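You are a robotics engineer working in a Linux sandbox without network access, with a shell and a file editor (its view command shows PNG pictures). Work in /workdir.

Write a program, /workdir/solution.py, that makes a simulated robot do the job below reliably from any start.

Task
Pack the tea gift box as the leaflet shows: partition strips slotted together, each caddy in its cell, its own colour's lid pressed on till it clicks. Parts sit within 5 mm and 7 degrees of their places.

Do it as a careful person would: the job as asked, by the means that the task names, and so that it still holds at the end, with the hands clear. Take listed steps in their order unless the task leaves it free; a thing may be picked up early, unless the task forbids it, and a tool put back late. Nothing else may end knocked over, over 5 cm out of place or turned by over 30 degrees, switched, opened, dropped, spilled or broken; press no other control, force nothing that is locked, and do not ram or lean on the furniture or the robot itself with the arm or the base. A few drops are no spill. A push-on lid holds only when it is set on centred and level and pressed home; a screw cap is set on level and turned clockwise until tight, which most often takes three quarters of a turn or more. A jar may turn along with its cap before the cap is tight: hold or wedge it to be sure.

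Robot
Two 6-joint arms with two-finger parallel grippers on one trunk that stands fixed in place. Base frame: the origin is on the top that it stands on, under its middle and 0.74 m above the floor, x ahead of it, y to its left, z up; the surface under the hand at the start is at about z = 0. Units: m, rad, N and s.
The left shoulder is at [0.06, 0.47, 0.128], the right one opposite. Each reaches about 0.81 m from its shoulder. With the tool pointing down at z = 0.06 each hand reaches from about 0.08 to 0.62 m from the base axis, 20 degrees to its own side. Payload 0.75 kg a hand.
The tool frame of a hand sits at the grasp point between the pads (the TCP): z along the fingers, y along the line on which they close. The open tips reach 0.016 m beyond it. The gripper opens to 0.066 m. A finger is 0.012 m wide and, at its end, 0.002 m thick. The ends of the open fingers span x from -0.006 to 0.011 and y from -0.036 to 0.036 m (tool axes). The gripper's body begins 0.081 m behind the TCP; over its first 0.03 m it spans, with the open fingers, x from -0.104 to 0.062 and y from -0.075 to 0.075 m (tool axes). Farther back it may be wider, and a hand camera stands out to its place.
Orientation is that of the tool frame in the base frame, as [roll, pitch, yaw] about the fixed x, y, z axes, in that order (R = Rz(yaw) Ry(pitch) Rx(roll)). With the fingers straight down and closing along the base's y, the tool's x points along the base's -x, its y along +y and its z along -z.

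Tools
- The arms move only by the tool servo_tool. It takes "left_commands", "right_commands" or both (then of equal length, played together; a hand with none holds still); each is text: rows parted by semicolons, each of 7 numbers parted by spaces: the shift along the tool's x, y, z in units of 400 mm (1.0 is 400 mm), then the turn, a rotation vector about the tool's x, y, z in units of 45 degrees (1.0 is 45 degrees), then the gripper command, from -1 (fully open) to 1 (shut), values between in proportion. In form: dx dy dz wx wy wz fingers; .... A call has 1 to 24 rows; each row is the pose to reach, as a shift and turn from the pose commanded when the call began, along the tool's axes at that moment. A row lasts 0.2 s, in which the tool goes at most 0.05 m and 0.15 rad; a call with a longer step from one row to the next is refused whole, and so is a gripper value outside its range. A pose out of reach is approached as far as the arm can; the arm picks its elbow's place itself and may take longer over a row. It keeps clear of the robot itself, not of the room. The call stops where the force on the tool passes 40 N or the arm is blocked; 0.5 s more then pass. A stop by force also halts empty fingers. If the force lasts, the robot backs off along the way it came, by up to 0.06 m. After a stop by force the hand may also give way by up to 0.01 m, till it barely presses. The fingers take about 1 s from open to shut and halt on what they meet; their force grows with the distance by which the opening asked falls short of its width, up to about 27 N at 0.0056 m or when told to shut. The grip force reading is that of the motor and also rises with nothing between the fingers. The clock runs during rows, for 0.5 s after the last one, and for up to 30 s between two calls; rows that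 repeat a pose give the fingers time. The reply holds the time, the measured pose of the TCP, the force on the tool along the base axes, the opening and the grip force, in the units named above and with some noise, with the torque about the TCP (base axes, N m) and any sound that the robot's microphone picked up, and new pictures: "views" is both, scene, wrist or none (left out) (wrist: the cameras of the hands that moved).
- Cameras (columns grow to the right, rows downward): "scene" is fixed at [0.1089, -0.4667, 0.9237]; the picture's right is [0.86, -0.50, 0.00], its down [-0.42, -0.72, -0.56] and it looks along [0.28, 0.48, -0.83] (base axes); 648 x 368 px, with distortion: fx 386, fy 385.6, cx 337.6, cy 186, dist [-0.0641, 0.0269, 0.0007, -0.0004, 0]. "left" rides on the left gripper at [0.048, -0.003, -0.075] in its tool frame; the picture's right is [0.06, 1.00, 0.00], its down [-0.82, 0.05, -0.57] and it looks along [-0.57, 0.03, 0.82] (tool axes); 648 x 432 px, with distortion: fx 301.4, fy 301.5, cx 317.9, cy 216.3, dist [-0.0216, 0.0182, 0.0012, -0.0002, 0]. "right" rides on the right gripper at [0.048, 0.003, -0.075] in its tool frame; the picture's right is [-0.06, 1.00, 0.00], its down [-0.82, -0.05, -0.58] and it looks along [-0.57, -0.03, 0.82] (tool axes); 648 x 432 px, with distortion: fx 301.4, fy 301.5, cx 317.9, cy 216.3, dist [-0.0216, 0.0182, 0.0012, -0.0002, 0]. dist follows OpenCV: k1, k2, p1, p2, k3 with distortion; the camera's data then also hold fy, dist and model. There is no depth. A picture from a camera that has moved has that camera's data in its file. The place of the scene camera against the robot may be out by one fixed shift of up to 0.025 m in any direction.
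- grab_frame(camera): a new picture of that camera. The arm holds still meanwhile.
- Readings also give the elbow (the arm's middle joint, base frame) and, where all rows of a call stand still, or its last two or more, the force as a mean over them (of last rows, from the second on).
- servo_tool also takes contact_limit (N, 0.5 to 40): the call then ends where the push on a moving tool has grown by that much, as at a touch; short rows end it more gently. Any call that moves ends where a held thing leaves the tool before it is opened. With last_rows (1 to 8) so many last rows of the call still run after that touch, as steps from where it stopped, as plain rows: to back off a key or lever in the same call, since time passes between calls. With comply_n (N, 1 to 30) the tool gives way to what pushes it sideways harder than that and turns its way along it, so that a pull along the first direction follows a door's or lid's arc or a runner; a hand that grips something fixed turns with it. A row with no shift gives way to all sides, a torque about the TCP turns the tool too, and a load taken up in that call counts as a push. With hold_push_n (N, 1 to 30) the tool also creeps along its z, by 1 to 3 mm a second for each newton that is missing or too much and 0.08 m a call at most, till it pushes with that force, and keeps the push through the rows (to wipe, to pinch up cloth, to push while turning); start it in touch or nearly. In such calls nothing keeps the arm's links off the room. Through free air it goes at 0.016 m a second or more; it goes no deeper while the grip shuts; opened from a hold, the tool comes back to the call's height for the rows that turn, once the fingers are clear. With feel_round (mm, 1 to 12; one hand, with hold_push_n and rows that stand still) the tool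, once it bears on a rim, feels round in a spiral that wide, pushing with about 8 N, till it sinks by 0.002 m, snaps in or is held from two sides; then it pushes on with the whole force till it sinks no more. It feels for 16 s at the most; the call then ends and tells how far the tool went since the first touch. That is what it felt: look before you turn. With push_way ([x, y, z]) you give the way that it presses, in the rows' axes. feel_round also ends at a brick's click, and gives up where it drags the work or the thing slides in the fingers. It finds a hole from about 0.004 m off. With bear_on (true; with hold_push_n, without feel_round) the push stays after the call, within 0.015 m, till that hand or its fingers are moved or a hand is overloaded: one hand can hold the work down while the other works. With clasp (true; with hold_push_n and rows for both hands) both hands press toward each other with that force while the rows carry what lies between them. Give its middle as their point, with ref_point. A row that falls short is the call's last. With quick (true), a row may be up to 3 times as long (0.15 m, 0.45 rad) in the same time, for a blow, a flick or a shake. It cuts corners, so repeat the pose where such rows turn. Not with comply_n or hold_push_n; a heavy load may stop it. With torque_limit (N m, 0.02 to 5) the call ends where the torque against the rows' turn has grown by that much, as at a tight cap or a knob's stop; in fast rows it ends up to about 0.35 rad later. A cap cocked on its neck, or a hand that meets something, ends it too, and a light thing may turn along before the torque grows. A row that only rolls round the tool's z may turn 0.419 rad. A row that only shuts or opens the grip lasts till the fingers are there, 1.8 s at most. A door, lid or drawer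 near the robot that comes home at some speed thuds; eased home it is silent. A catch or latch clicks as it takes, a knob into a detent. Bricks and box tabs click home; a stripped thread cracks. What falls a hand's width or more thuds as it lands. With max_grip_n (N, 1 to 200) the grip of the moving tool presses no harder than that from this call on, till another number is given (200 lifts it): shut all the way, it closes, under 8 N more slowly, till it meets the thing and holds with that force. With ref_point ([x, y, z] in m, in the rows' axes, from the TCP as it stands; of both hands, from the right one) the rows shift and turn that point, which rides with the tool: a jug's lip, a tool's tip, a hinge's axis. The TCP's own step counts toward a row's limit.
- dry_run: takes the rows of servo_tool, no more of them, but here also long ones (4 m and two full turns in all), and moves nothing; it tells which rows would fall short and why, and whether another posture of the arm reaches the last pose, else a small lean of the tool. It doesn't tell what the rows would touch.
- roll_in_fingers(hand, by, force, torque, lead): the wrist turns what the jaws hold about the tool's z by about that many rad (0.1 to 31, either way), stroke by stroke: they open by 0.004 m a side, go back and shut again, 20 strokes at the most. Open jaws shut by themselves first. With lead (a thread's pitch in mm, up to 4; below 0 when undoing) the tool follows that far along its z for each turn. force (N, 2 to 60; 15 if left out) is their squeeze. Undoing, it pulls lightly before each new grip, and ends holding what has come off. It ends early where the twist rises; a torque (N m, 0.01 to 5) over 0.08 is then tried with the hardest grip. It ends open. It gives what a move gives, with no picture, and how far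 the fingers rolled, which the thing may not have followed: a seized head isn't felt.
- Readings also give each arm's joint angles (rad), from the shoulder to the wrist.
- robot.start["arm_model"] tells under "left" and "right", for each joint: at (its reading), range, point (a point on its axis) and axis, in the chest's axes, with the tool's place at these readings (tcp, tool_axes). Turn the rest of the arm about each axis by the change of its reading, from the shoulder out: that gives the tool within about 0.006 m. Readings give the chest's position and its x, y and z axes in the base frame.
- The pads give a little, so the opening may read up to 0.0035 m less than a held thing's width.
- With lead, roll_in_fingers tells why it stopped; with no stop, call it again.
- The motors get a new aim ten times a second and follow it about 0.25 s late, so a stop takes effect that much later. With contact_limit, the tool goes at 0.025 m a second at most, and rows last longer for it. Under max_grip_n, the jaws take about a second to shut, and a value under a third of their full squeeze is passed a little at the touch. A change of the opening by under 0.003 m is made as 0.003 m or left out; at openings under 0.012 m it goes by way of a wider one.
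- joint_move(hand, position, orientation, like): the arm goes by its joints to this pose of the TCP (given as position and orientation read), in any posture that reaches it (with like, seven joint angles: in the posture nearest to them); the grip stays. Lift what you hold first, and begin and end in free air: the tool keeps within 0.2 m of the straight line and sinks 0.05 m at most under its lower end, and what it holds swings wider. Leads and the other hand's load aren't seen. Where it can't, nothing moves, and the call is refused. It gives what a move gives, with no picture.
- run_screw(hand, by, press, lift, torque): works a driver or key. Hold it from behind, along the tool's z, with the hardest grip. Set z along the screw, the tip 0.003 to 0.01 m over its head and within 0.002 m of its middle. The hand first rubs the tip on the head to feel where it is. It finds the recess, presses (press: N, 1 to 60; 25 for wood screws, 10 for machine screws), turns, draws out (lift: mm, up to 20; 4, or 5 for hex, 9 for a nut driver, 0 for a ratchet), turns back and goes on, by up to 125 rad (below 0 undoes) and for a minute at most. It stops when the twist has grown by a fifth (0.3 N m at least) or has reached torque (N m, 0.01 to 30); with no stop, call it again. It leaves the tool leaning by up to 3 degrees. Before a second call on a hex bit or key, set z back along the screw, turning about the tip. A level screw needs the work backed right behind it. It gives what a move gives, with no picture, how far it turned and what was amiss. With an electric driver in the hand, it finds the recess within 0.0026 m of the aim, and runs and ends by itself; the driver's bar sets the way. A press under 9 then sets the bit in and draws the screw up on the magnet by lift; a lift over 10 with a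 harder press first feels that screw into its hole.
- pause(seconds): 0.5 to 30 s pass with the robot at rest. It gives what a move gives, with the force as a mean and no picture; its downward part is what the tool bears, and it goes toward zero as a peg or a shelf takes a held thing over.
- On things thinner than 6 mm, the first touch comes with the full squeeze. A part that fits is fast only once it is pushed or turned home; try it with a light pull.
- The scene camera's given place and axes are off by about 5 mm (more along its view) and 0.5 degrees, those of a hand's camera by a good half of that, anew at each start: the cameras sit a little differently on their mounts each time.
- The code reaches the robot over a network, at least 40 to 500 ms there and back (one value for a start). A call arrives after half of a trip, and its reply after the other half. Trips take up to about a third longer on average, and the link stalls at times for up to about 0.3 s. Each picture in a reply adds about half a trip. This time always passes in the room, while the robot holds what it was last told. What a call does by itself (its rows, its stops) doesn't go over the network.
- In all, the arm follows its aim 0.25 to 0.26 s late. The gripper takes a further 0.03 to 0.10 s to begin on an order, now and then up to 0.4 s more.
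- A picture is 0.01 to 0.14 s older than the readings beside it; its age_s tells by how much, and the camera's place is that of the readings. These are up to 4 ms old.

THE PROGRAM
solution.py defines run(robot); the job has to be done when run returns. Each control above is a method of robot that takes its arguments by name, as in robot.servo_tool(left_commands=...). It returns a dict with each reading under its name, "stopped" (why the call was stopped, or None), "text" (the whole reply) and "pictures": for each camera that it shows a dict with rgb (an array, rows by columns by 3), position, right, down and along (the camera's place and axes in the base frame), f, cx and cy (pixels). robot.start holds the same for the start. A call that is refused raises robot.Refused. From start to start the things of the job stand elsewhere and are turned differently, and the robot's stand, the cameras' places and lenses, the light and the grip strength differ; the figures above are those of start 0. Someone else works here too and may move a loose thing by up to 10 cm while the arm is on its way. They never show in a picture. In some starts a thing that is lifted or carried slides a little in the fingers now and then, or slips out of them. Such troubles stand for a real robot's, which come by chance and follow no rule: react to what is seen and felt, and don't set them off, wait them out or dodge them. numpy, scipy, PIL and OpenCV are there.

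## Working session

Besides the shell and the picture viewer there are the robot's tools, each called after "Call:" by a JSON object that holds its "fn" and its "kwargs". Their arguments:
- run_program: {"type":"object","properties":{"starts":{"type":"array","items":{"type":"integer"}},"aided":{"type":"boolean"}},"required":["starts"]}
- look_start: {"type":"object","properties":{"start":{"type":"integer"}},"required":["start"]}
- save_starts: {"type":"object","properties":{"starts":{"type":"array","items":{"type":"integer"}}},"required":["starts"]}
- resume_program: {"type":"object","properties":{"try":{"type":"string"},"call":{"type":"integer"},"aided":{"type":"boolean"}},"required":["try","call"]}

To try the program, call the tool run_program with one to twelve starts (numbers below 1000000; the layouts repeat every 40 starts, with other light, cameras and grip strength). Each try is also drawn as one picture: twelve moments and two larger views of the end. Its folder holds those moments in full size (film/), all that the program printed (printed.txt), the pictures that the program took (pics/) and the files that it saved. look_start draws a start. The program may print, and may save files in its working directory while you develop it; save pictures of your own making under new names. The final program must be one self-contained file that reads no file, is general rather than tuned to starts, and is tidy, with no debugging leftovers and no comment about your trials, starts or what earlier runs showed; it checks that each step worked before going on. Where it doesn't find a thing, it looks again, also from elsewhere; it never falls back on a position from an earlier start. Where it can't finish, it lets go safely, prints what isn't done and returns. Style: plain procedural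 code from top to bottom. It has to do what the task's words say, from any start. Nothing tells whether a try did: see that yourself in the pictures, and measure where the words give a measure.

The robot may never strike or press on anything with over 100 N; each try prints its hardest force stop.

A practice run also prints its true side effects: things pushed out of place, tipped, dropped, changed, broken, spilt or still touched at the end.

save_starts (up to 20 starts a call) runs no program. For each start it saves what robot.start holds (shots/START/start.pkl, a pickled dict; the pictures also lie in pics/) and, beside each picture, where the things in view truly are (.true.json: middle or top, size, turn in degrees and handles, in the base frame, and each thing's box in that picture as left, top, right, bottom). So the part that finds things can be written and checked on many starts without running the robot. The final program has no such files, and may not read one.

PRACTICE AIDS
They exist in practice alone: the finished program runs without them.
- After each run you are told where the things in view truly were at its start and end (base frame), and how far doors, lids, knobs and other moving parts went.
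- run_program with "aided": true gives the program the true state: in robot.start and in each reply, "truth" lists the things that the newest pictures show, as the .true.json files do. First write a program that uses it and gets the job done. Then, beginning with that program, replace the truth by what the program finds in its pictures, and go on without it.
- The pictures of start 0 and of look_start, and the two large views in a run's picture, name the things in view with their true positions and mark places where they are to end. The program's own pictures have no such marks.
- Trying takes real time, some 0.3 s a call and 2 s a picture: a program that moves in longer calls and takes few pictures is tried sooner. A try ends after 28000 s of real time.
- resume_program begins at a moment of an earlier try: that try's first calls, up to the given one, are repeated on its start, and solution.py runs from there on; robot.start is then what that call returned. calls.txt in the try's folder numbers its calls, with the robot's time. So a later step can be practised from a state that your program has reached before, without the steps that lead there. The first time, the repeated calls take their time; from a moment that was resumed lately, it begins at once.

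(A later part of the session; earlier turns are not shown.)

```bash
cd /workdir/dev; cat s/10_head.py s/20_geom.py s/30_edges.py
```

```text
"""Pack the tea gift box: partition strips, then each row of caddies and their lids.

The arms' readings are off by degrees, so each arm first learns its errors from what its hand camera sees
of the box and the mat. All planning is done in the table frame: its origin lies on the table under the
middle of the box as it was found, x points to the leaflet, y to the left and z up. Poses are 4 x 4 matrices.
"""
from functools import partial
from itertools import product
from types import SimpleNamespace as Record

import cv2
import numpy as np
from numpy.linalg import inv, norm
from scipy.optimize import linear_sum_assignment
from scipy.spatial.transform import Rotation

X, Y, Z = np.eye(3)
MM = 0.001
DEG = np.pi / 180

# The kit.
MAT_LOW, MAT_HIGH = np.array([-0.183, -0.38, 0.0]), np.array([0.127, 0.38, 0.008])
MAT_TOP = MAT_HIGH[2]
BOX = np.array([0.0555, 0.1134, 0.0427])         # half depth, half length, height of the rim
WALL, LINER, LINER_TOP, FLOOR = 0.0027, 0.0045, 0.0414, 0.0124
PITCH = 0.054                                    # from cell to cell
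HALF = {"long strip": np.array([0.002, 0.109, 0.023]), "short strip": np.array([0.002, 0.0515, 0.023]),
        "caddy": np.array([0.0229, 0.0229, 0.035]), "lid": np.array([0.0232, 0.0232, 0.008])}
NECK_RADIUS, NECK_HEIGHT, SEAL_RADIUS = 0.020, 0.0115, 0.0169
HOLDERS = {"long strip": [0.097], "short strip": [-0.090, -0.128, -0.166]}
LID_SEAT = 0.032                                 # from a caddy's middle to that of its lid
LEAFLET_FOOT, LEAFLET_SLOPE, LEAFLET_SIZE = 0.1376, 0.572, (0.42, 0.31)
PLAN_PITCH, PLAN_OFFSET = 0.0335, -0.101         # the leaflet's view from above, and its place from the middle
PAINT = {"red": (160, 44, 42), "orange": (205, 115, 48), "yellow": (195, 168, 36), "green": (55, 125, 56),
         "white": (200, 200, 196), "blue": (48, 86, 170), "purple": (108, 66, 148), "black": (50, 50, 51)}
MAT_PAINT = np.array([78, 89, 96])

# The robot.
SHOULDER = {"left": np.array([0.06, 0.47, 0.128]), "right": np.array([0.06, -0.47, 0.128])}
UPPER_ARM, FOREARM, HAND = np.array([0.05955, 0.0, 0.3]), 0.3, 0.1997
JOINT_LOW = np.array([-3.0, -1.75, 0.30, -3.0, 0.15, -3.0])
JOINT_HIGH = np.array([3.0, 1.18, 2.95, 3.0, 2.15, 3.0])
# Points of the hand (tool frame), and how far from the foot of its own arm the robot keeps each of them.
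GUARDED = np.array([[0, 0.041, -0.039], [0, -0.041, -0.039], [-0.084, 0, -0.098], [0, 0, 0.01]])
GUARD, ARM_FOOT = np.array([0.151, 0.151, 0.139, 0.127]), np.array([0, 0, -0.106])
ARM_BASE, POST = np.array([0.1, 0.1, 0.02]), np.array([0.05, 0.05, 0.6])      # half sizes
FULL_OPENING, TIP = 0.066, 0.0173
PAD = np.array([0.0035, 0.0, TIP - 0.008])       # the middle of the pads, in the tool frame
FRICTION_LAG = np.array([1.4, 8.3, 6.5, 3.0, 3.5, 3.0]) * MM       # rad by which a joint trails its aim
STIFFNESS = np.array([43, 265, 227, 78, 37, 10])                   # N m per rad
# Spread of an arm's unknown errors: joint zeros, sag under gravity, shoulder's place, hand's pose.
ERROR_SPREAD = np.r_[np.array([3, 1.5, 1.5, 4, 3, 4, 2, 2, 1, 2, 1, 1, 1]) * DEG, 0.03, 0.03, 0.003,
                     np.full(3, 1 * MM), np.full(3, 0.4 * DEG)]
POSE_SPREAD = np.r_[np.full(3, 0.5 * MM), np.full(3, 0.12 * DEG)]  # what these errors leave unexplained

# Where the left hand takes its pictures (base frame: x, y, z, heading, lean); the right hand's are mirrored.
BOX_STANDS = [(0.33, 0.05, 0.19, 0, -5), (0.21, 0.03, 0.17, 0, 10), (0.36, 0.04, 0.15, -40, 25), (0.38, 0.13, 0.17, -80, 15)]
TABLE_STANDS = [(0.50, 0.40, 0.27, -90, -20), (0.40, 0.45, 0.27, -135, -20), (0.35, 0.40, 0.27, 0, -20),
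                (0.45, 0.29, 0.22, 0, -8), (0.35, 0.20, 0.27, 0, -20), (0.28, 0.30, 0.27, 0, -20),
                (0.20, 0.25, 0.27, -135, -20), (0.10, 0.25, 0.27, -90, -20), (0.12, 0.25, 0.27, -45, -20)]
LEAFLET_STANDS = [(0.40, 0.10, 0.24, 0, 15), (0.36, 0.0, 0.22, -15, 25)]
REST_STAND = (0.24, 0.33, 0.22, -38, 0)

# Ways to hold a part: the lean of the fingers (degrees), and how far ahead of and above its middle the pads lie (mm).
GRASPS = {"long strip": [(lean, ahead, 17) for lean in (0, 15, 25) for ahead in (-27, 27)],
          "short strip": [(lean, ahead, 17) for lean in (0, 15, 25) for ahead in (-23, 23)],
          "caddy": [(0, 0, 23), (10, 0, 23), (20, 0, 23.5), (28, 0, 24), (50, 0, 10), (60, 0, 10), (70, 0, 10),
                    *[(way * lean, way * ahead, above) for way in (1, -1) for lean, ahead, above in
                      ((50, 0, 20), (65, -4, 18), (90, -4, 18), (90, 0, 0), (110, 0, 0), (90, -4, -24), (110, -4, -24),
                       (120, -4, -24), (130, -4, -24))]],
          "lid": [(0, 0, 3), (10, 0, 3.8), (20, 0, 4.3), (28, 0, 4.5)]}
SPREAD_FINGERS = {"long strip": 0.022, "short strip": 0.022, "caddy": 0.058, "lid": 0.058}
ENTRY = {"long strip": 0.030, "short strip": 0.046, "caddy": 0.046, "lid": 0.011}    # first touch, above the place
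CARRY_HEIGHT = 0.10                              # of the underside of a part
VIEW_HEIGHT = 0.085                              # of the hand over its grasp, to look at a part

# Colour contrasts across an edge, from outside to inside.
REDDER, WARMER, BRIGHTER = np.array([0.7, -0.7, 0]), np.array([0.7, 0, -0.7]), np.full(3, 0.58)
ANY = np.zeros(3)


class Trouble(Exception):
    """Something went wrong that another try may mend."""


class Hopeless(Exception):
    """A step cannot be finished."""


# ---------------------------------------------------------------- poses and kinematics

def unit(v):
    return v / np.maximum(norm(v, axis=-1, keepdims=True), 1e-12)


def about(axis, angle):
    """Rotation matrices about the x, y or z axis (0, 1, 2)."""
    i, j = (axis + 1) % 3, (axis + 2) % 3
    turn = np.zeros(np.shape(angle) + (3, 3))
    turn[..., axis, axis] = 1
    turn[..., i, i] = turn[..., j, j] = np.cos(angle)
    turn[..., j, i] = np.sin(angle)
    turn[..., i, j] = -np.sin(angle)
    return turn


def frame(place=np.zeros(3), turn=np.eye(3)):
    pose = np.zeros(np.broadcast_shapes(np.shape(place)[:-1], np.shape(turn)[:-2]) + (4, 4))
    pose[..., :3, :3], pose[..., :3, 3], pose[..., 3, 3] = turn, place, 1
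    return pose


def apply(pose, points):
    return points @ np.swapaxes(pose[..., :3, :3], -1, -2) + pose[..., None, :3, 3]


def shifted(pose, by):
    return frame(pose[..., :3, 3] + by, pose[..., :3, :3])


def raised(pose, by):
    return shifted(pose, by * Z)


def nudged(pose, step):
    """The pose shifted by step[:3] and turned about its own origin by the rotation vector step[3:]."""
    return frame(pose[:3, 3] + step[:3], Rotation.from_rotvec(step[3:]).as_matrix() @ pose[:3, :3])


def gap(goal, pose):
    """The step that nudges pose to goal."""
    turn = goal[..., :3, :3] @ np.swapaxes(pose[..., :3, :3], -1, -2)
    rotvec = Rotation.from_matrix(turn.reshape(-1, 3, 3)).as_rotvec().reshape(turn.shape[:-1])
    return np.concatenate([goal[..., :3, 3] - pose[..., :3, 3], rotvec], axis=-1)


def apart(pose, other):
    """How far two poses of a part differ, by their middles and their z axes."""
    return norm(np.r_[pose[:3, 3] - other[:3, 3], 0.04 * (pose[:3, 2] - other[:3, 2])])


def pointing(place, heading, lean=0.0, roll=0.0):
    """A tool pose with the fingers down, leaning so that they point along the heading."""
    return frame(place, about(2, heading) @ about(1, -lean) @ about(0, roll) @ np.diag([-1.0, 1, -1]))


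def forward(q):
    """The tool pose, seen from the shoulder, at these joint angles."""
    upper = about(2, q[..., 0]) @ about(1, q[..., 1])
    fore = upper @ about(1, q[..., 2])
    tool = fore @ about(2, q[..., 3]) @ about(1, q[..., 4]) @ about(2, q[..., 5])
    return frame(upper @ UPPER_ARM + FOREARM * fore[..., 2] + HAND * tool[..., 2], tool)


def inverse(pose):
    """The joint angles, elbow up, for a tool pose seen from the shoulder."""
    x, y, z = np.moveaxis(pose[..., :3, 3] - HAND * pose[..., :3, 2], -1, 0)
    upper, crank = norm(UPPER_ARM), np.arctan2(UPPER_ARM[0], UPPER_ARM[2])
    bend = np.arccos(np.clip((x * x + y * y + z * z - upper ** 2 - FOREARM ** 2) / (2 * upper * FOREARM), -1, 1))
    waist = np.arctan2(y, x)
    lift = np.arctan2(np.hypot(x, y), z) - crank - np.arctan2(FOREARM * np.sin(bend), upper + FOREARM * np.cos(bend))
    rest = about(1, -lift - bend - crank) @ about(2, -waist) @ pose[..., :3, :3]
    return np.stack([waist, lift, bend + crank, np.arctan2(rest[..., 1, 2], rest[..., 0, 2]),
                     np.arccos(np.clip(rest[..., 2, 2], -1, 1)), np.arctan2(rest[..., 2, 1], -rest[..., 2, 0])], -1)


def true_pose(errors, q):
    """Where the tool really is, in the table frame, when the motors read q."""
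    q = q + 0 * errors[..., :6]
    slope, roll, bend = q[..., 1] + q[..., 2], q[..., 3], q[..., 4]
    upper, fore = np.sin(q[..., 1] + 0.2), np.sin(slope)
    hand = np.cos(slope) * np.cos(roll) * np.sin(bend) + np.sin(slope) * np.cos(bend)
    give = np.moveaxis(errors[..., 6:13], -1, 0) * 0.3
    sag = np.stack([0 * fore, give[0] * upper + give[1] * fore + give[2] * hand, give[3] * fore + give[4] * hand,
                    -give[5] * np.sin(slope) * np.sin(roll) * np.sin(bend),
                    give[6] * (np.cos(slope) * np.sin(bend) + np.sin(slope) * np.cos(roll) * np.cos(bend)),
                    0 * fore], -1)
    askew = about(0, errors[..., 19]) @ about(1, errors[..., 20]) @ about(2, errors[..., 21])
    return shifted(forward(q + errors[..., :6] + sag), errors[..., 13:16]) @ frame(errors[..., 16:19], askew)


def joints_for(arm, pose):
    """The motor readings at which the tool really has this pose."""
    wanted = inverse(shifted(pose, -arm.errors[13:16]))
    q = wanted - arm.errors[:6]
    for _ in range(4):
        miss = wanted - inverse(shifted(true_pose(arm.errors, q), -arm.errors[13:16]))
        q = q + (miss + np.pi) % (2 * np.pi) - np.pi
    return q


def body_room(q):
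    """How far the hand is from where the robot would stop it for coming too near its own arm."""
    return (norm(apply(forward(q), GUARDED) - ARM_FOOT, axis=-1) - GUARD).min(-1)


def in_reach(arm, poses):
    q = joints_for(arm, poses)
    exact = norm(true_pose(arm.errors, q)[..., :3, 3] - poses[..., :3, 3], axis=-1) < MM
    return exact & (body_room(q) > 0) & np.all((q > JOINT_LOW) & (q < JOINT_HIGH), axis=-1)


# ---------------------------------------------------------------- fitting outlines to pictures
# An outline is an array with a row for each edge point: place, tangent, way to the inside, colour contrast.

def project(view, points):
    """Pixels and depths of points."""
    local = (points - view.camera[:3, 3]) @ view.camera[:3, :3]
    return local[..., :2] / np.maximum(local[..., 2:], MM) * view.focal + view.centre, local[..., 2]


def sample(image, pixels):
    flat = pixels.reshape(len(pixels), -1, 2).astype(np.float32)
    values = cv2.remap(image, flat[..., 0], flat[..., 1], cv2.INTER_LINEAR)
    return values.reshape(pixels.shape[:-1] + image.shape[2:])


def lookup(image, pixels):
    """Nearest pixels of an image; those outside take the border's value."""
    return image[np.clip(pixels[..., 1] + 0.5, 0, image.shape[0] - 1).astype(int),
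                 np.clip(pixels[..., 0] + 0.5, 0, image.shape[1] - 1).astype(int)]


def edge_points(points, tangent, inside, contrast):
    return np.concatenate(np.broadcast_arrays(points, tangent, inside, contrast), axis=-1)


def line(start, end, inside, contrast, spacing=0.004):
    start, end = np.asarray(start, float), np.asarray(end, float)
    count = max(int(norm(end - start) / spacing), 2)
    return edge_points(np.linspace(start, end, count + 2)[1:-1], unit(end - start), inside, contrast)


def block_outline(low, high, eye, contrast, spacing=0.004):
    """The silhouette of a block with its sides along the axes."""
    lines = [np.zeros((0, 12))]
    for i, j, k in ((0, 1, 2), (1, 2, 0), (2, 0, 1)):
        for side_j, side_k in ((-1, -1), (-1, 1), (1, -1), (1, 1)):
            start = np.array(low, float)
            start[j], start[k] = (high if side_j > 0 else low)[j], (high if side_k > 0 else low)[k]
            end = start.copy()
            end[i] = high[i]
            faces_j, faces_k = (eye - start)[j] * side_j > 0, (eye - start)[k] * side_k > 0
            if faces_j != faces_k and high[i] - low[i] > 0.01:
                inside = -side_k * np.eye(3)[k] if faces_j else -side_j * np.eye(3)[j]
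                lines.append(line(start, end, inside, contrast, spacing))
    return np.concatenate(lines)


def distance_to(solids, points):
    """Signed distance from points to the nearest of some solids (pose, half sizes, is it round)."""
    nearest = np.full(points.shape[:-1], np.inf)
    for pose, half, is_round in solids:
        local = np.abs((points - pose[:3, 3]) @ pose[:3, :3])
        if is_round:
            out = np.stack([np.hypot(local[..., 0], local[..., 1]) - half[0], local[..., 2] - half[2]], -1)
        else:
            out = local - half
        nearest = np.minimum(nearest, norm(np.maximum(out, 0), axis=-1) + np.minimum(out.max(-1), 0))
    return nearest


def hidden(solids, eye, points):
    """Which points lie behind one of the solids."""
    behind = np.zeros(points.shape[:-1], bool)
    for pose, half, is_round in solids:
        start = (eye - pose[:3, 3]) @ pose[:3, :3]
        way = (points - eye) @ pose[:3, :3] + 1e-9
        size = half + (MM if is_round else -0.3 * MM)
        ends = np.stack([(-size - start) / way, (size - start) / way])
        enter, leave = ends.min(0).max(-1), ends.max(0).min(-1)
        if is_round:
            speed = (way[..., :2] ** 2).sum(-1)
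            middle = -(way[..., :2] @ start[:2]) / speed
            span = np.sqrt(np.maximum(middle ** 2 - (start[:2] @ start[:2] - size[0] ** 2) / speed, 0))
            enter, leave = np.maximum(enter, middle - span), np.minimum(leave, middle + span)
        behind |= (enter < leave) & (enter < 1) & (leave > 0)
    return behind


def find_edges(view, outline, reach, thin=False):
    """Look across the outline, up to reach pixels each way, for its edges (or for thin bright lines).

    Gives the points in sight, their normals in the picture, and the offsets and strengths found.
    """
    pixels, depth = project(view, outline[:, :3])
    in_sight = (depth > 0.02) & lookup(view.free, pixels)
    outline, pixels = outline[in_sight], pixels[in_sight]
    if not len(outline):
        return outline[:, :3], pixels, np.zeros(0), np.zeros(0)
    along = unit(project(view, outline[:, :3] + 1e-4 * outline[:, 3:6])[0] - pixels)
    inward = project(view, outline[:, :3] + 1e-4 * outline[:, 6:9])[0] - pixels
    normal = along[:, ::-1] * [1, -1]
    normal *= np.where((inward * normal).sum(1) < 0, -1, 1)[:, None]
    offsets = np.arange(-reach - 2.5, reach + 2.6, 0.5)
    spread = np.array([-3, -1.5, 0, 1.5, 3] if thin else [-1.5, 0, 1.5])
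    spots = pixels[:, None, None] + normal[:, None, None] * offsets[:, None, None] + along[:, None, None] * spread[:, None]
    profile = sample(view.image, spots).mean(2)
    step = np.minimum(profile[:, 4:-4] - profile[:, :-8], profile[:, 4:-4] - profile[:, 8:]) if thin \
        else profile[:, 6:-2] - profile[:, 2:-6]
    contrast = outline[:, None, 9:]
    strength = np.where(contrast.any(-1), (step * contrast).sum(-1), norm(step, axis=-1))
    offsets = offsets[5:-5]
    before, peak, after = strength[:, :-2], strength[:, 1:-1], strength[:, 2:]
    crest = np.where((peak >= before) & (peak > after), peak, 0)
    best = np.arange(len(outline)), np.argmax(np.sqrt(np.maximum(crest, 0)) * np.exp(-0.7 * (offsets / reach) ** 2), 1)
    bow = np.minimum(before[best] - 2 * peak[best] + after[best], -1e-6)
    return outline[:, :3], normal, offsets[best[1]] + np.clip(0.25 * (before - after)[best] / bow, -0.5, 0.5), crest[best]


def align(views, outline_of, pose, prior, reaches, solids=(), lines_of=None):
    """Move a pose till the outline that belongs to it lies on the edges in the views.

    outline_of and lines_of give edges and thin lines in the pose's own frame, for an eye in that frame. The
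    prior is the inverse covariance of the pose. Gives the pose, what the pictures tell about it (an inverse
    covariance, and the step they alone would add), how many points were in sight and the share that fit.
    """
    first, told, pull, count, fitting = pose, np.zeros((6, 6)), np.zeros(6), 0, 0
    for reach in reaches:
        slopes, misses, count = [np.zeros((0, 6))], [np.zeros(0)], 0
        for view in views:
            eye = view.camera[:3, 3]
            for source, thin in [(outline_of, False)] + [(lines_of, True)] * (lines_of is not None and reach <= 4):
                outline = source((eye - pose[:3, 3]) @ pose[:3, :3])
                outline[:, :9] = (outline[:, :9].reshape(-1, 3) @ pose[:3, :3].T).reshape(-1, 9)
                outline[:, :3] += pose[:3, 3]
                outline = outline[~hidden(solids, eye, outline[:, :3])]
                points, normal, miss, strength = find_edges(view, outline, reach, thin)
                local = (points - eye) @ view.camera[:3, :3]
                across = normal * view.focal / local[:, 2:]
                slope = np.c_[across, -(across * local[:, :2]).sum(1) / local[:, 2]] @ view.camera[:3, :3].T
                found = strength > (5 if thin else 7)
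                slopes.append(np.c_[slope, np.cross(points - pose[:3, 3], slope)][found])
                misses.append(miss[found])
                count += found.sum() if thin else len(points)
        slope, miss = np.concatenate(slopes), np.concatenate(misses)
        step, drift, scale = np.zeros(6), gap(pose, first), reach / 4
        for _ in range(5):
            weight = 1 / (1 + ((miss - slope @ step) / scale) ** 2) / (2.5 * scale) ** 2
            told = slope.T @ (slope * weight[:, None])
            step = np.linalg.solve(told + prior, slope.T @ (weight * miss) - prior @ drift)
        pose, pull = nudged(pose, step), prior @ (drift + step)
        fitting = np.sum(np.abs(miss - slope @ step) < 1.2)
    return Record(pose=pose, told=told, rest=np.linalg.solve(told + 1e-3 * prior, pull), count=count,
                  share=fitting / max(count, 1))


def loosely(shift, turn):
    """A prior with these spreads."""
    return np.diag(1 / np.r_[np.broadcast_to(shift, 3), np.broadcast_to(turn, 3)] ** 2)
```

```bash
cd /workdir/dev; cat s/40_calib.py s/50_move.py
```

```text
# ---------------------------------------------------------------- calibration

def make_view(arm, reply):
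    """The hand's picture without distortion, with the joint angles at which it was taken."""
    picture = reply["pictures"][arm.name]
    focal, centre = np.array([picture["f"], picture.get("fy", picture["f"])]), np.array([picture["cx"], picture["cy"]])
    lens = np.array([[focal[0], 0, centre[0]], [0, focal[1], centre[1]], [0, 0, 1]])
    rgb, bent = np.asarray(picture["rgb"], np.uint8), np.asarray(picture.get("dist", np.zeros(5)), float)
    maps = cv2.initUndistortRectifyMap(lens, bent, None, lens, rgb.shape[1::-1], cv2.CV_32FC1)
    rgb = cv2.remap(rgb.astype(np.float32), *maps, cv2.INTER_LINEAR, borderMode=cv2.BORDER_REPLICATE)
    free = cv2.remap(np.pad(np.ones(np.subtract(rgb.shape[:2], 8), np.uint8), 4), *maps, cv2.INTER_NEAREST) > 0
    axes = Rotation.from_matrix(np.transpose([picture["right"], picture["down"], picture["along"]])).as_matrix()
    return Record(image=cv2.GaussianBlur(rgb, (0, 0), 0.6), focal=focal, centre=centre,
                  camera=frame(np.asarray(picture["position"]) - SHOULDER[arm.name], axes), read=read_pose(arm, reply),
                  opening=reply[arm.name + "_gripper_width"], free=free, time=reply["time"], gains=arm.gains)


def read_pose(arm, reply):
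    """The tool pose as the motors tell it, seen from the shoulder."""
    return frame(np.asarray(reply[arm.name + "_position"]) - SHOULDER[arm.name],
                 Rotation.from_euler("xyz", reply[arm.name + "_orientation"]).as_matrix())


def finger_outline(opening):
    lines = []
    for y in (-opening / 2, opening / 2):
        lines += [line([0.0075, y, 0.0172], [-0.0004, y, 0.0173], -Z, -BRIGHTER, 0.0007),
                  line([-0.0017, y, 0.0168], [-0.0115, y, -0.0425], X, -BRIGHTER, 0.002),
                  line([0.0115, y, -0.030], [0.0154, y, -0.045], X, -BRIGHTER, 0.002)]
    return np.concatenate(lines)


def find_mount(arm, views):
    """Where the camera really sits, from the edges of the open fingers in its pictures."""
    mounts = np.array([inv(view.read) @ view.camera for view in views])
    arm.nominal_mount = nudged(mounts[0], gap(mounts, mounts[0]).mean(0))
    mean = np.median([view.image for view in views], axis=0)
    view = Record(**{**vars(views[0]), "camera": np.eye(4), "image": 100 * np.log(mean + 20)})
    fit = align([view], lambda eye: edges_in(inv(arm.nominal_mount), finger_outline(view.opening)), np.eye(4),
                loosely(3 * MM, 0.4 * DEG), [25, 15, 10, 6, 4, 3, 3])
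    arm.mount = arm.nominal_mount @ inv(fit.pose)


def edges_in(pose, outline):
    """An outline given in a pose's own frame, in the frame around it."""
    return np.c_[apply(pose, outline[:, :3]), outline[:, 3:6] @ pose[:3, :3].T, outline[:, 6:9] @ pose[:3, :3].T,
                 outline[:, 9:]]


def place_view(arm, view):
    """Give a view its pose in the table frame by the arm's errors, and mask the fingers out."""
    if not hasattr(view, "q"):
        view.q = inverse(view.camera @ inv(arm.nominal_mount))
        view.camera = arm.mount
        mask = np.zeros(view.free.shape, np.uint8)
        for side in (-1, 1):
            corners = np.array([[-15, 0, -63], [-1.6, 0, 17.4], [9, 0, 17.5], [9, 3, 17.5], [25, 17, -36],
                                [27, 100, -36], [20, 100, -66]]) * MM + view.opening / 2 * Y
            cv2.fillPoly(mask, [np.int32(project(view, corners * [1, side, 1])[0])], 1)
        view.free &= cv2.dilate(mask, np.ones((9, 9), np.uint8)) == 0
    view.camera = true_pose(arm.errors, view.q) @ arm.mount


def seen_from(pose, outline_of, eye):
    """The outline of something at a pose, in the frame around it."""
    return edges_in(pose, outline_of((eye - pose[:3, 3]) @ pose[:3, :3]))


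def mat_outline(eye):
    return block_outline(MAT_LOW + (MAT_TOP - 1e-4) * Z, MAT_HIGH, eye, -WARMER - 0.5 * BRIGHTER, 0.01)


def box_outline(eye):
    a, b, rim = BOX
    lines = [block_outline([-a, -b, MAT_TOP], BOX, eye, REDDER)]
    for side in (-1, 1):
        x, y = side * (a - WALL), b - WALL - LINER
        if (x - eye[0]) * side > 0:
            lines.append(line([x, -y, FLOOR], [x, y, FLOOR], Z, REDDER))
        else:
            lines.append(line([x, -y, rim], [x, y, rim], side * X, REDDER))
        for end in (-1, 1):
            y = end * (b - WALL)
            lines.append(line([x, y, LINER_TOP], [side * 0.006, y, LINER_TOP], end * Y, REDDER))
    return np.concatenate(lines)


def grid_lines(eye):
    """The lines printed on the mat, near the eye."""
    x, y = (MAT_LOW + MAT_HIGH)[:2] / 2
    lines = np.concatenate(
        [line([x + k, y - 0.36, MAT_TOP], [x + k, y + 0.36, MAT_TOP], X, BRIGHTER, 0.0099) for k in np.arange(-7, 8) * 0.02]
        + [line([x - 0.14, y + k, MAT_TOP], [x + 0.14, y + k, MAT_TOP], Y, BRIGHTER, 0.0097) for k in np.arange(-18, 19) * 0.02])
    return lines[norm(lines[:, :3] - eye, axis=1) < 0.36]


def box_walls(box):
    a, b, rim = BOX
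    half, end = (rim - MAT_TOP) / 2, (WALL + LINER) / 2
    return [wall for side in (-1, 1) for wall in (
        (box @ frame([side * (a - WALL / 2), 0, rim - half]), np.array([WALL / 2, b, half]), False),
        (box @ frame([0, side * (b - end), LINER_TOP - half]), np.array([a, end, half]), False))]


def holder_blocks():
    return [(frame([x, 0, 0.014]), np.array([0.009, 0.05, 0.006]), False) for x in HOLDERS["long strip"]] + \
           [(frame([x, y, 0.014]), np.array([0.009, 0.005, 0.006]), False) for x in HOLDERS["short strip"] for y in (-0.036, 0.036)]


def find_box(view):
    """The pose of the box by its red rim, anywhere in a view; None if it is not there."""
    cell = 2 * MM
    x, y = np.meshgrid(np.arange(-130, 131) * cell, np.arange(-150, 151) * cell, indexing="ij")
    pixels, _ = project(view, np.stack([x, y, 0 * x + BOX[2]], -1))
    rgb = sample(view.image, pixels)
    red = np.clip(3 * (rgb[..., 0] - rgb[..., 1]) / (rgb[..., 0] + 20) - 0.5, 0, 1) * lookup(view.free, pixels)
    rim = cv2.GaussianBlur(cv2.dilate(red, np.ones((3, 3))), (0, 0), 1)
    best = (-1, None, None)
    for yaw in np.arange(-20, 21, 2) * DEG:
        local = np.abs(np.stack([x, y, 0 * x], -1)[55:-55, 75:-75] @ about(2, yaw))[..., :2] - BOX[:2]
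        border, middle = np.abs(local.max(-1) + WALL / 2) < cell * 0.7, local.max(-1) < -0.025
        score = cv2.filter2D(rim, -1, border / border.sum() - middle / middle.sum(), borderType=cv2.BORDER_CONSTANT)
        at = np.unravel_index(np.argmax(score), score.shape)
        best = max(best, (score[at], yaw, np.array([x[at], y[at], 0])), key=lambda found: found[0])
    score, yaw, middle = best
    return frame(middle, about(2, yaw)) if score > 0.3 else None


def centre_on(arm, box):
    """Shift and turn an arm's shoulder so that a box seen at this pose comes to the origin."""
    arm.errors[0] -= np.arctan2(box[1, 0], box[0, 0])
    arm.errors[13:16] = (arm.errors[13:16] - box[:3, 3]) @ box[:3, :3]
    arm.first_errors = arm.errors.copy()


def pose_slopes(errors, q):
    """How the tool's pose changes with each of the errors: an array (..., 6, errors)."""
    poses = true_pose(errors + np.r_[np.zeros((1, len(errors))), 1e-5 * np.eye(len(errors))], q[..., None, :])
    return np.swapaxes(gap(poses[..., 1:, :, :], poses[..., :1, :, :]), -1, -2) / 1e-5


def register(arm, view, box, solids):
    """Fix a view's pose by the box and the mat, and learn about the arm's errors from it."""
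    place_view(arm, view)
    tool = true_pose(arm.errors, view.q)
    slopes = pose_slopes(arm.errors, view.q)
    spread = slopes @ arm.spread @ slopes.T + np.diag(POSE_SPREAD ** 2)
    doubt = 1200 * np.sqrt(np.trace(spread[:3, :3]) / 0.2 ** 2 + np.trace(spread[3:, 3:])) / 2
    reaches = [reach for reach in (24, 16, 12, 9, 6) if reach < doubt * 1.3] + [4, 3, 2]

    def in_sight(source, eye):
        eye = apply(tool, eye[None])[0]
        outline = source(eye)
        return edges_in(inv(tool), outline[~hidden(solids, eye, outline[:, :3])])

    def edges(eye):
        return np.r_[mat_outline(eye), seen_from(box, box_outline, eye)]

    # The scene is moved about the tool till it fits the picture; the tool is then off by the opposite move.
    fit = align([view], lambda eye: in_sight(edges, eye), tool, inv(spread), reaches,
                lines_of=lambda eye: in_sight(grid_lines, eye))
    if fit.count < 30 or fit.share < 0.45:
        return False
    view.camera = tool @ inv(fit.pose) @ view.camera
    weight = fit.told - fit.told @ np.linalg.solve(np.diag(POSE_SPREAD ** -2) + fit.told, fit.told)
    arm.sightings[view.time] = view.q, nudged(view.camera @ inv(arm.mount), -fit.rest), weight
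    learn_errors(arm)
    return True


def learn_errors(arm):
    """Fit the arm's errors to all poses at which its camera has been seen to be."""
    q, seen, weight = map(np.array, zip(*arm.sightings.values()))
    prior = np.diag(ERROR_SPREAD ** -2)
    for _ in range(2):
        miss, slopes = gap(seen, true_pose(arm.errors, q)), pose_slopes(arm.errors, q)
        step = np.zeros(len(prior))
        for round_ in range(3):
            left = miss - slopes @ step
            trust = 1 / (1 + np.einsum("ni,nij,nj->n", left, weight, left) / 15 * (round_ > 0))
            pulled = np.swapaxes(slopes, 1, 2) @ weight * trust[:, None, None]
            arm.spread = inv(prior + (pulled @ slopes).sum(0))
            step = arm.spread @ (np.einsum("nij,nj->i", pulled, miss) + prior @ (arm.first_errors - arm.errors))
        arm.errors = arm.errors + step


# ---------------------------------------------------------------- moving

def make_arm(robot, name):
    errors = np.r_[np.zeros(13), SHOULDER[name] - 0.375 * X, np.zeros(6)]
    arm = Record(robot=robot, name=name, side=1 if name == "left" else -1, errors=errors, first_errors=errors.copy(),
                 spread=np.diag(ERROR_SPREAD ** 2), sightings={}, gains=np.ones(3), reply=robot.start,
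                 fingers=-1.0, held=None, grip=None, heard="", snags=[], bias=np.zeros(6), way=np.zeros(6), command=None, adrift=True)
    arm.aim = inverse(read_pose(arm, arm.reply))
    return arm


def tool_pose(arm):
    return true_pose(arm.errors, inverse(read_pose(arm, arm.reply)))


def opening(arm):
    return arm.reply[arm.name + "_gripper_width"]


def push(arm):
    """The force with which the tool bears down."""
    return arm.reply[arm.name + "_contact_force"][2]


def droop(q):
    """What a joint's aim needs on top to hold the arm up against gravity."""
    upper, fore = np.sin(q[..., 1:2] + 0.2), np.sin(q[..., 1:2] + q[..., 2:3])
    return -(upper * [0, 15, 0, 0, 0, 0] + fore * [0, 11, 8.5, 0, 0, 0]) * MM


def friction(q):
    """By how much each joint trails its aim; the shoulder's share grows with its load."""
    return FRICTION_LAG + np.sin(q[..., 1:2] + 0.2) * [0, 7 * MM, 0, 0, 0, 0]


def take(arm, reply):
    arm.reply = reply
    arm.heard += str(reply.get("heard", ""))


def reset_command(arm):
    """Rows count from the commanded pose, which a stop leaves inexact: command it outright, in free air."""
    if arm.adrift:
        pose = forward(arm.aim + droop(arm.aim))
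        take(arm, arm.robot.joint_move(hand=arm.name, position=(pose[:3, 3] + SHOULDER[arm.name]).tolist(),
                                       orientation=Rotation.from_matrix(pose[:3, :3]).as_euler("xyz").tolist()))
        arm.command, arm.adrift = pose, False


def play(arm, aims, leads, look=False):
    """Send the joints through these angles, each with its lead on top. Gives False where the arm was stopped."""
    poses = forward(aims + leads + droop(aims))
    for first in range(0, len(poses), 24):
        batch = poses[first:first + 24]
        steps = (gap(batch, arm.command).reshape(-1, 2, 3) @ arm.command[:3, :3]) / [[0.4], [45 * DEG]]
        rows = ";".join(" ".join(f"{value:.6f}" for value in [*step.ravel(), arm.fingers]) for step in steps)
        views = "wrist" if look and first + 24 >= len(poses) else "none"
        take(arm, arm.robot.servo_tool(**{arm.name + "_commands": rows}, views=views))
        if arm.reply["stopped"] or any("out of reach" in key for key in arm.reply):
            arm.command = read_pose(arm, arm.reply)
            arm.aim, arm.way, arm.adrift = inverse(arm.command), np.zeros(6), True
            note("STOP", arm.reply["stopped"], [key for key in arm.reply if "reach" in key])
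            check_load(arm)
            return False
        arm.command, arm.aim = batch[-1], aims[first + len(batch) - 1]
        check_load(arm)
    return True


def check_load(arm):
    if arm.held and opening(arm) < HALF[arm.held.kind][0] * 0.8:
        arm.held.pose, arm.held.last_seen, arm.held = None, tool_pose(arm) @ arm.grip, None
        raise Trouble("it slipped out of the fingers")


def between(arm, start, goal, step):
    """Tool poses from start to goal on a straight line, turning the way that the wrist allows."""
    ends = []
    for pose in (start, goal):
        heading, pitch, roll = Rotation.from_matrix(pose[:3, :3] @ np.diag([-1.0, 1, -1])).as_euler("ZYX")
        waist, *_, twist = joints_for(arm, pose)
        ends.append(np.r_[pose[:3, 3], waist - twist + wrapped(heading - waist + twist), -pitch, roll])
    change = ends[1] - ends[0]
    count = int(max(norm(change[:3]) / step, norm(change[3:]) / min(0.11, 4 * step))) + 1
    path = ends[0] + np.arange(1, count + 1)[:, None] / count * change
    return pointing(path[:, :3], *path[:, 3:].T)


def wrapped(angle):
    return (angle + np.pi) % (2 * np.pi) - np.pi


def move(arm, *goals, step=0.03, look=False):
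    """Move the tool through these poses; each joint's aim leads by its friction in the way it is going."""
    poses = [true_pose(arm.errors, arm.aim)]
    for goal in goals:
        poses.extend(between(arm, poses[-1], goal, step))
    aims = joints_for(arm, np.array(poses[1:] + poses[-1:]))
    ways, mark = [], arm.aim
    for aim in aims:
        going = np.abs(aim - mark) > 1.5 * MM
        arm.way, mark = np.where(going, np.sign(aim - mark), arm.way), np.where(going, aim, mark)
        ways.append(arm.way)
    return play(arm, aims, ways * friction(aims), look)


def rise(arm, height, step=0.01):
    move(arm, raised(true_pose(arm.errors, arm.aim), height), step=step)


def descend(arm, goal, entry):
    """Lower the tool to a pose in steps, each of which corrects the command by what the last one missed.

    Just over the height at which something may be in the way, the tool lingers till it is well in line.
    Gives how far above the pose it has stayed.
    """
    offset, limits = np.zeros(6), np.array([4 * MM, 4 * MM, 9 * MM, DEG, DEG, DEG])

    def step_to(height):
        free = move(arm, nudged(raised(goal, height), offset), step=0.006)
        miss = gap(raised(goal, height), tool_pose(arm))
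        offset[:] = np.clip(offset + np.clip(0.7 * miss, -limits / 3, limits / 3), -limits, limits)
        return miss, free and push(arm) < 11

    for count, height in enumerate(entry + np.linspace(0.009, 0.004, 8)):
        miss, _ = step_to(height)
        if count and norm(miss[:2]) < 0.7 * MM and abs(miss[2]) < 2.5 * MM:
            break
    note("hover", count, miss / [MM, MM, MM, DEG, DEG, DEG], offset / [MM, MM, MM, DEG, DEG, DEG])
    for height in np.linspace(max(entry - 0.005, 0), 0, int(entry / 0.016) + 2)[int(entry < 0.008):]:
        for _ in range(4):
            miss, free = step_to(height)
            if miss[2] > (-2.5 if height else -1.2) * MM or not free:
                break
        if miss[2] < -3 * MM:
            break
    note("down", gap(goal, tool_pose(arm)) / [MM, MM, MM, DEG, DEG, DEG], push(arm), offset[:3] / MM)
    return height - miss[2]


def spread_fingers(arm, width):
    """Let the fingers go to a width along with the next move. A width of zero grips."""
    arm.fingers = float(np.clip(1 - 2 * width / FULL_OPENING, -1, 1))


def set_fingers(arm, width):
    """Open or shut the fingers with the arm at rest."""
    spread_fingers(arm, width)
    play(arm, np.tile(arm.aim, (3, 1)), arm.way * friction(arm.aim))
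```

```bash
cd /workdir/dev; cat s/60_things.py
```

```text
# ---------------------------------------------------------------- finding the parts

def is_strip(thing):
    return thing.kind.endswith("strip")


def arc(radius, height, angles, contrast):
    """Points of a circle about the z axis; the inside is toward the middle of the thing."""
    out = np.stack([np.cos(angles), np.sin(angles), 0 * angles], -1)
    points = radius * out + np.asarray(height)[..., None] * Z
    return edge_points(points, np.cross(Z, out), -unit(points), contrast)


def graze_angles(radius, eye):
    """The direction of the eye from the z axis, and how far round a cylinder it sees each way."""
    return (np.arctan2(eye[..., 1:2], eye[..., 0:1]),
            np.arccos(np.minimum(radius / np.maximum(norm(eye[..., :2], axis=-1, keepdims=True), MM), 1)))


def rim_outline(radius, height, rounding, eye, contrast, count, near=None):
    """The arc of a cylinder's rounded end that belongs to its silhouette, or else the near one."""
    toward, graze = graze_angles(radius, eye)
    spots, end = (np.arange(count) + 0.5) / count * 2 - 1, np.sign(height)
    near = (eye[..., 2:] - height) * end < 0 if near is None else near
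    outline = arc(radius - rounding, height - end * rounding,
                  np.where(near, toward + graze * spots, toward + np.pi + (np.pi - graze) * spots), contrast)
    out = unit(np.cross(outline[..., 3:6], outline[..., :3] - eye[..., None, :]))
    outline[..., :3] -= rounding * out * np.sign((out * outline[..., 6:9]).sum(-1, keepdims=True))
    return outline


def side_outline(radius, low, high, eye, contrast, count):
    toward, graze = graze_angles(radius, eye)
    heights = np.linspace(low, high, count + 2)[1:-1]
    sides = np.concatenate([arc(radius, heights, toward + side * graze + 0 * heights, contrast) for side in (-1, 1)], -2)
    sides[..., 3:6] = Z
    return sides


def round_outline(thing, eye, count):
    """The edges of a caddy or a lid for one or many eyes, and which of them each eye can see."""
    radius, _, half = HALF[thing.kind]
    paint = np.array(PAINT[thing.colour], float)
    tint = unit(paint - paint.mean()) if np.ptp(paint) > 30 else ANY
    beside = norm(eye[..., :2], axis=-1, keepdims=True) > radius * 1.15
    if thing.kind == "lid":
        parts = [(rim_outline(radius, -half, MM, eye, tint, count), beside | (eye[..., 2:] < -half)),
                 (side_outline(radius, -half, half, eye, tint, count // 6), beside),
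                 (rim_outline(radius, half, MM, eye, tint, count), beside | (eye[..., 2:] > half))]
    else:
        shoulder, facing = half - NECK_HEIGHT, unit(eye - half * Z)[..., 2:]
        circle = (np.arange(2 * count) + 0.5) * np.pi / count + 0 * eye[..., :1]
        parts = [(rim_outline(radius, -half, 2 * MM, eye, tint, count), beside | (facing < 0)),
                 (side_outline(radius, -half, shoulder, eye, tint, count // 2), beside),
                 (rim_outline(radius, shoulder, 0.0, eye, tint, count, near=True), beside & (eye[..., 2:] < shoulder + 0.02)),
                 (rim_outline(NECK_RADIUS, half, MM, eye, ANY, count), beside & (facing < 0.25) & (facing > -0.5)),
                 (arc(SEAL_RADIUS, half, circle, tint), facing > 0.25)]
    return (np.concatenate([part for part, _ in parts], axis=-2),
            np.concatenate([np.broadcast_to(shown, part.shape[:-1]) for part, shown in parts], axis=-1))


def outline_of(thing, eye):
    if is_strip(thing):
        return block_outline(-HALF[thing.kind], HALF[thing.kind], eye, WARMER, 0.002)
    outline, shown = round_outline(thing, eye, 24)
    return outline[shown]


def solid_of(thing):
    return thing.pose, HALF[thing.kind], not is_strip(thing)


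def balance(arm, views):
    """The gains that give the mat its known colour in this hand's pictures."""
    colours = []
    for view in views:
        pixels, _ = project(view, grid_lines(view.camera[:3, 3])[:, :3] + [0.01, 0.01, 0])
        colours.append(lookup(view.image, pixels[lookup(view.free, pixels)]))
    colours = np.concatenate(colours)
    for _ in range(2):
        colours = colours[norm(colours - np.median(colours, axis=0), axis=1) < 40]
    arm.gains[:] = MAT_PAINT / np.median(colours, axis=0)


def likeness(rgb, colour):
    """How well balanced pixels match one of the paints, from 0 to 1."""
    light = rgb.mean(-1)
    chroma = rgb / (light[..., None] + 5)
    chroma -= chroma.mean(-1, keepdims=True)
    strength = norm(chroma, axis=-1)
    if colour in ("white", "black"):
        shade = (light - 100) / 50 if colour == "white" else (115 - light) / 50
        return np.clip(shade, 0, 1) * np.clip(2 - strength / 0.07, 0, 1)
    paint = np.array(PAINT[colour]) / np.mean(PAINT[colour]) - 1
    angle = np.arccos(np.clip(chroma @ unit(paint) / (strength + 1e-6), -1, 1))
    return np.exp(-(angle / (15 * DEG)) ** 2) * np.clip(4 * strength / norm(paint) - 1.5, 0, 1)


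def edge_maps(view):
    """For each of eight directions, where the picture has an edge across it within a few pixels."""
    if not hasattr(view, "edges"):
        soft = cv2.GaussianBlur(view.image, (0, 0), 0.9)
        dx, dy = (cv2.Sobel(soft, -1, *order, scale=0.5) for order in ((1, 0), (0, 1)))
        across = [norm(dx * np.cos(angle) + dy * np.sin(angle), axis=-1) for angle in np.arange(8) * np.pi / 8]
        view.edges = np.stack([cv2.dilate(np.uint8(np.clip((across[k] - 1.5 * across[k - 4] - 6) / 20, 0, 1) * 255),
                                          np.ones((5, 5))) for k in range(8)], -1)
    return view.edges


def edge_at(view, pixels, facing):
    """How much of an edge there is at these pixels, facing these ways (rad)."""
    edges = edge_maps(view)
    row, column = np.moveaxis(np.clip(pixels[..., ::-1] + 0.5, 0, np.subtract(edges.shape[:2], 1)).astype(int), -1, 0)
    return edges[row, column, np.round(facing * 8 / np.pi).astype(int) % 8] / 255


def in_view(view, points):
    """The pixels and depths of points, and which of them are in the picture and near enough to judge."""
    pixels, depth = project(view, points)
    return pixels, depth, lookup(view.free, pixels) & (depth > 0.02) & (norm(points - view.camera[:3, 3], axis=-1) < 0.5)


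def paint_match(thing, poses, views, solids):
    """The mean likeness of the pixels on a thing at each of these poses, and how much of it is in sight."""
    radius, _, half = HALF[thing.kind]
    inside = np.array([[0.4, 0, 0.5], [-0.4, 0, 0.5], [0, 0.4, 0.5], [0, -0.4, 0.5]]) if thing.kind == "lid" \
        else np.array([[0, 0, -0.7], [0, 0, -0.2], [0, 0, 0.3], [0, 0, 0.95]])
    points = apply(poses, inside * [radius, radius, half])
    total, count = np.zeros(len(poses)), np.zeros(len(poses))
    for view in views:
        pixels, _, shown = in_view(view, points)
        shown[shown] = ~hidden(solids, view.camera[:3, 3], points[shown])
        match = np.zeros(shown.shape)
        match[shown] = likeness(lookup(view.image, pixels[shown]) * view.gains, thing.colour)
        total, count = total + match.sum(1), count + shown.sum(1)
    return total / (count + 0.5), count / len(inside)


def edge_match(thing, poses, views):
    """The share of a round thing's outline that lies near fitting edges, at each of these poses."""
    total, count = np.zeros(len(poses)), np.zeros(len(poses))
    for view in views:
        near = in_view(view, poses[:, :3, 3])[2]
        turn, place = poses[near, :3, :3], poses[near, :3, 3]
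        outline, shown = round_outline(thing, np.einsum("ni,nij->nj", view.camera[:3, 3] - place, turn), 6)
        pixels, _ = project(view, apply(poses[near], outline[..., :3]))
        along = project(view, apply(poses[near], outline[..., :3] + 1e-4 * outline[..., 3:6]))[0] - pixels
        shown = shown & lookup(view.free, pixels)
        total[near] += (edge_at(view, pixels, np.arctan2(along[..., 0], -along[..., 1])) * shown).sum(1)
        count[near] += shown.sum(1)
    return total / (count + 5)


def promise(kind, spots, colours, views):
    """For each colour, how much each spot looks like a thing of this kind: its paint between two edges."""
    radius, _, half = HALF[kind]
    middles = spots + (ground(spots) + min(radius, half))[:, None] * Z
    angles = np.arange(16) * np.pi / 8
    ring = np.stack([np.cos(angles), np.sin(angles), 0 * angles], -1)
    width, paint, count = np.zeros(len(spots)), np.zeros((len(colours), len(spots))), np.full(len(spots), 0.5)
    for view in views:
        pixels, _, shown = in_view(view, middles)
        sight = unit(middles[shown] - view.camera[:3, 3])[:, None]
        across = ring @ view.camera[:3, :3].T
        rim = middles[shown, None] + radius * unit(across - sight * (across * sight).sum(-1, keepdims=True))
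        edges = edge_at(view, project(view, rim)[0], angles)
        width[shown] += np.minimum(edges[:, :8], edges[:, 8:]).max(1)
        rgb = lookup(view.image, pixels[shown]) * view.gains
        paint[:, shown] += [likeness(rgb, colour) for colour in colours]
        count += shown
    return (0.15 + width / count) * paint / count


def off_mat(places):
    """The signed distance from the mat's border, and the way outward."""
    middle = (MAT_LOW + MAT_HIGH)[:2] / 2
    beyond = np.abs(places[..., :2] - middle) - (MAT_HIGH[:2] - middle)
    outward = np.sign(places[..., :2] - middle) * (beyond == beyond.max(-1, keepdims=True))
    return beyond.max(-1), outward


def in_box(places):
    return np.all(np.abs(places[..., :2]) < BOX[:2], axis=-1)


def ground(places):
    return np.select([in_box(places), off_mat(places)[0] < 0], [FLOOR, MAT_TOP], 0.0)


def with_axis(places, heading, tilt):
    """Poses whose z axis tilts from the vertical toward a heading."""
    return frame(places, about(2, heading) @ about(1, tilt))


def resting_poses(kind, spots):
    """The ways in which a round thing may rest at these spots: level, astride the mat's border, or lying."""
    radius, _, half = HALF[kind]
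    beyond, outward = off_mat(spots)
    border = np.abs(beyond - 0.01) < 0.018
    poses = [frame(spots + (ground(spots) + half)[:, None] * Z),
             with_axis(spots[border] + (half + 0.0045) * Z, np.arctan2(outward[border, 1], outward[border, 0]), 14 * DEG)]
    if kind == "caddy":
        poses += [with_axis(spots + (ground(spots) + radius)[:, None] * Z, heading, 90 * DEG)
                  for heading in np.arange(24) * 15 * DEG]
    return np.concatenate(poses)


def find_cut_face(thing, pose, view):
    """Shift a strip sideways to where a view shows its mottled top edge; the score tells how well that stands out."""
    _, length, height = HALF[thing.kind]
    across, along = np.meshgrid(np.arange(-9, 9.1, 0.5) * MM, np.arange(-length, length, MM), indexing="ij")
    pixels, _, shown = in_view(view, apply(pose, np.stack([across, along, 0 * across + height], -1)))
    light = np.log(sample(view.image, pixels).mean(-1)[:, shown.all(0)] + 10)
    changes = np.c_[np.abs(light[:, 4:] - light[:, :-4]), np.zeros((len(light), 9))]
    mottle = np.convolve(np.median(changes, axis=1), np.full(7, 1 / 7), "same")
    return Record(pose=pose @ frame(across[np.argmax(mottle), 0] * X), share=0.0, count=0,
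                  score=0.85 - (np.percentile(mottle, 30) + 0.01) / (mottle.max() + 0.01))


def measure_strip(thing, pose, views, solids):
    """Find a standing strip near a pose; in its holder, views from the side also tell where its ends are."""
    if not in_box(pose[:3, 3]):
        prior = loosely([MM, 4 * MM, 0.2 * MM], [0.1 * DEG, 0.5 * DEG, 0.5 * DEG])
        pose = align(views, partial(outline_of, thing), pose, prior, (12, 9, 6, 4, 3, 2), solids).pose
    return Record(pose=pose, score=max(find_cut_face(thing, pose, view).score for view in views))


def refine(thing, pose, views, solids, reaches=(6, 4, 3, 2)):
    """Fit a resting caddy's or lid's pose to the views; the score tells how well outline and paint agree."""
    astride = abs(off_mat(pose[:3, 3])[0] - 0.01) < 0.03
    prior = loosely([0.01, 0.01, 0.003 if astride else 0.0005], [0.12 if astride else 0.01] * 2 + [0.2])
    views = [view for view in views if norm(view.camera[:3, 3] - pose[:3, 3]) < 0.5]
    fit = align(views, partial(outline_of, thing), pose, prior, reaches, solids)
    paint = paint_match(thing, fit.pose[None], views, solids)[0][0]
    fit.score = fit.share * fit.count / (fit.count + 15) * min(1, 0.2 + 1.3 * paint)
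    return fit


def refine_either_way(thing, pose, views, solids, reaches=(6, 4, 3, 2), margin=0.0):
    """As refine, but a lying caddy is taken to have its neck at the other end where that scores better by a margin."""
    fit = refine(thing, pose, views, solids, reaches)
    if abs(pose[2, 2]) > 0.5:
        return fit
    reversed_fit = refine(thing, pose @ frame(turn=about(0, np.pi)), views, solids, reaches)
    return reversed_fit if reversed_fit.score > fit.score + margin else fit


def candidates(thing, spots, views, solids):
    """The few best fits of a round thing at these spots."""
    poses = resting_poses(thing.kind, spots)
    scores = edge_match(thing, poses, views) * (0.3 + paint_match(thing, poses, views, [])[0])
    fits, enough = [], 0.6 * scores.max(initial=0)
    while len(fits) < 4 and scores.max(initial=0) > enough:
        best = poses[np.argmax(scores)]
        fits.append(refine_either_way(thing, best, views, solids))
        scores[(norm(poses[:, :3, 3] - best[:3, 3], axis=1) < 0.025) & (np.abs(poses[:, :3, 2] @ best[:3, 2]) > 0.7)] = 0
    return fits


def locate(things, views, solids):
    """Search the table for these caddies and lids. The best fits take their places first; the rest get None."""
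    x, y = np.meshgrid(np.arange(-0.40, 0.27, 0.004), np.arange(-0.52, 0.52, 0.004))
    spots = np.stack([x, y, 0 * x], -1).reshape(-1, 3)
    spots = spots[distance_to(solids, spots + 0.02 * Z) > 0.015]
    fits = []
    for kind in ("caddy", "lid"):
        group = [thing for thing in things if thing.kind == kind]
        for thing, scores in zip(group, promise(kind, spots, [thing.colour for thing in group], views) if group else ()):
            best = np.argsort(-scores)[:600 if thing.colour in ("white", "black") else 120]
            fits += [(fit, thing) for fit in candidates(thing, spots[best[scores[best] > 0.02]], views, solids)]
            thing.pose = None
    taken = []
    for fit, thing in sorted(fits, key=lambda pair: -pair[0].score):
        if thing.pose is None and fit.score > 0.4 and distance_to(taken, fit.pose[:3, 3]) > 0.012:
            thing.pose, thing.score = fit.pose, fit.score
            taken.append(solid_of(thing))


def read_leaflet(views):
    """The colours in the leaflet's view from above (back row first, left to right), and the leaflet as a solid."""
    face = frame(LEAFLET_FOOT * X, about(1, np.arctan(LEAFLET_SLOPE)))
    up, left = np.meshgrid(np.arange(0.0, 0.12, 0.002), np.arange(-0.36, 0.16, 0.002), indexing="ij")
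    points = apply(face, np.stack([0 * up, left, up], -1))
    paint, count = np.zeros(up.shape + (len(PAINT),)), np.full(up.shape + (1,), 0.1)
    for view in views:
        pixels, _, shown = in_view(view, points)
        paint[shown] += np.transpose([likeness(lookup(view.image, pixels[shown]) * view.gains, name) for name in PAINT])
        count[shown] += 1
    paint = cv2.GaussianBlur(paint / count, (0, 0), 3)
    cells = np.round(np.array([(row, column) for row in (1, 0) for column in (3, 2, 1, 0)]) * PLAN_PITCH / 0.002).astype(int)
    discs = np.stack([np.roll(paint, -cell, (0, 1)) for cell in cells], 2)[:-cells[0, 0], :-cells[0, 1]]
    at = np.unravel_index(np.argmax(discs.max(2).sum(-1)), discs.shape[:2])
    cell, colour = linear_sum_assignment(-discs[at])
    middle = left[at] + 1.5 * PLAN_PITCH - PLAN_OFFSET
    half = np.array([0.12, LEAFLET_SIZE[0] / 2, LEAFLET_SIZE[1] / 2])
    return ([list(PAINT)[k] for k in colour], discs[at][cell, colour].min(),
            (face @ frame([half[0], middle, half[2]]), half, False))
```

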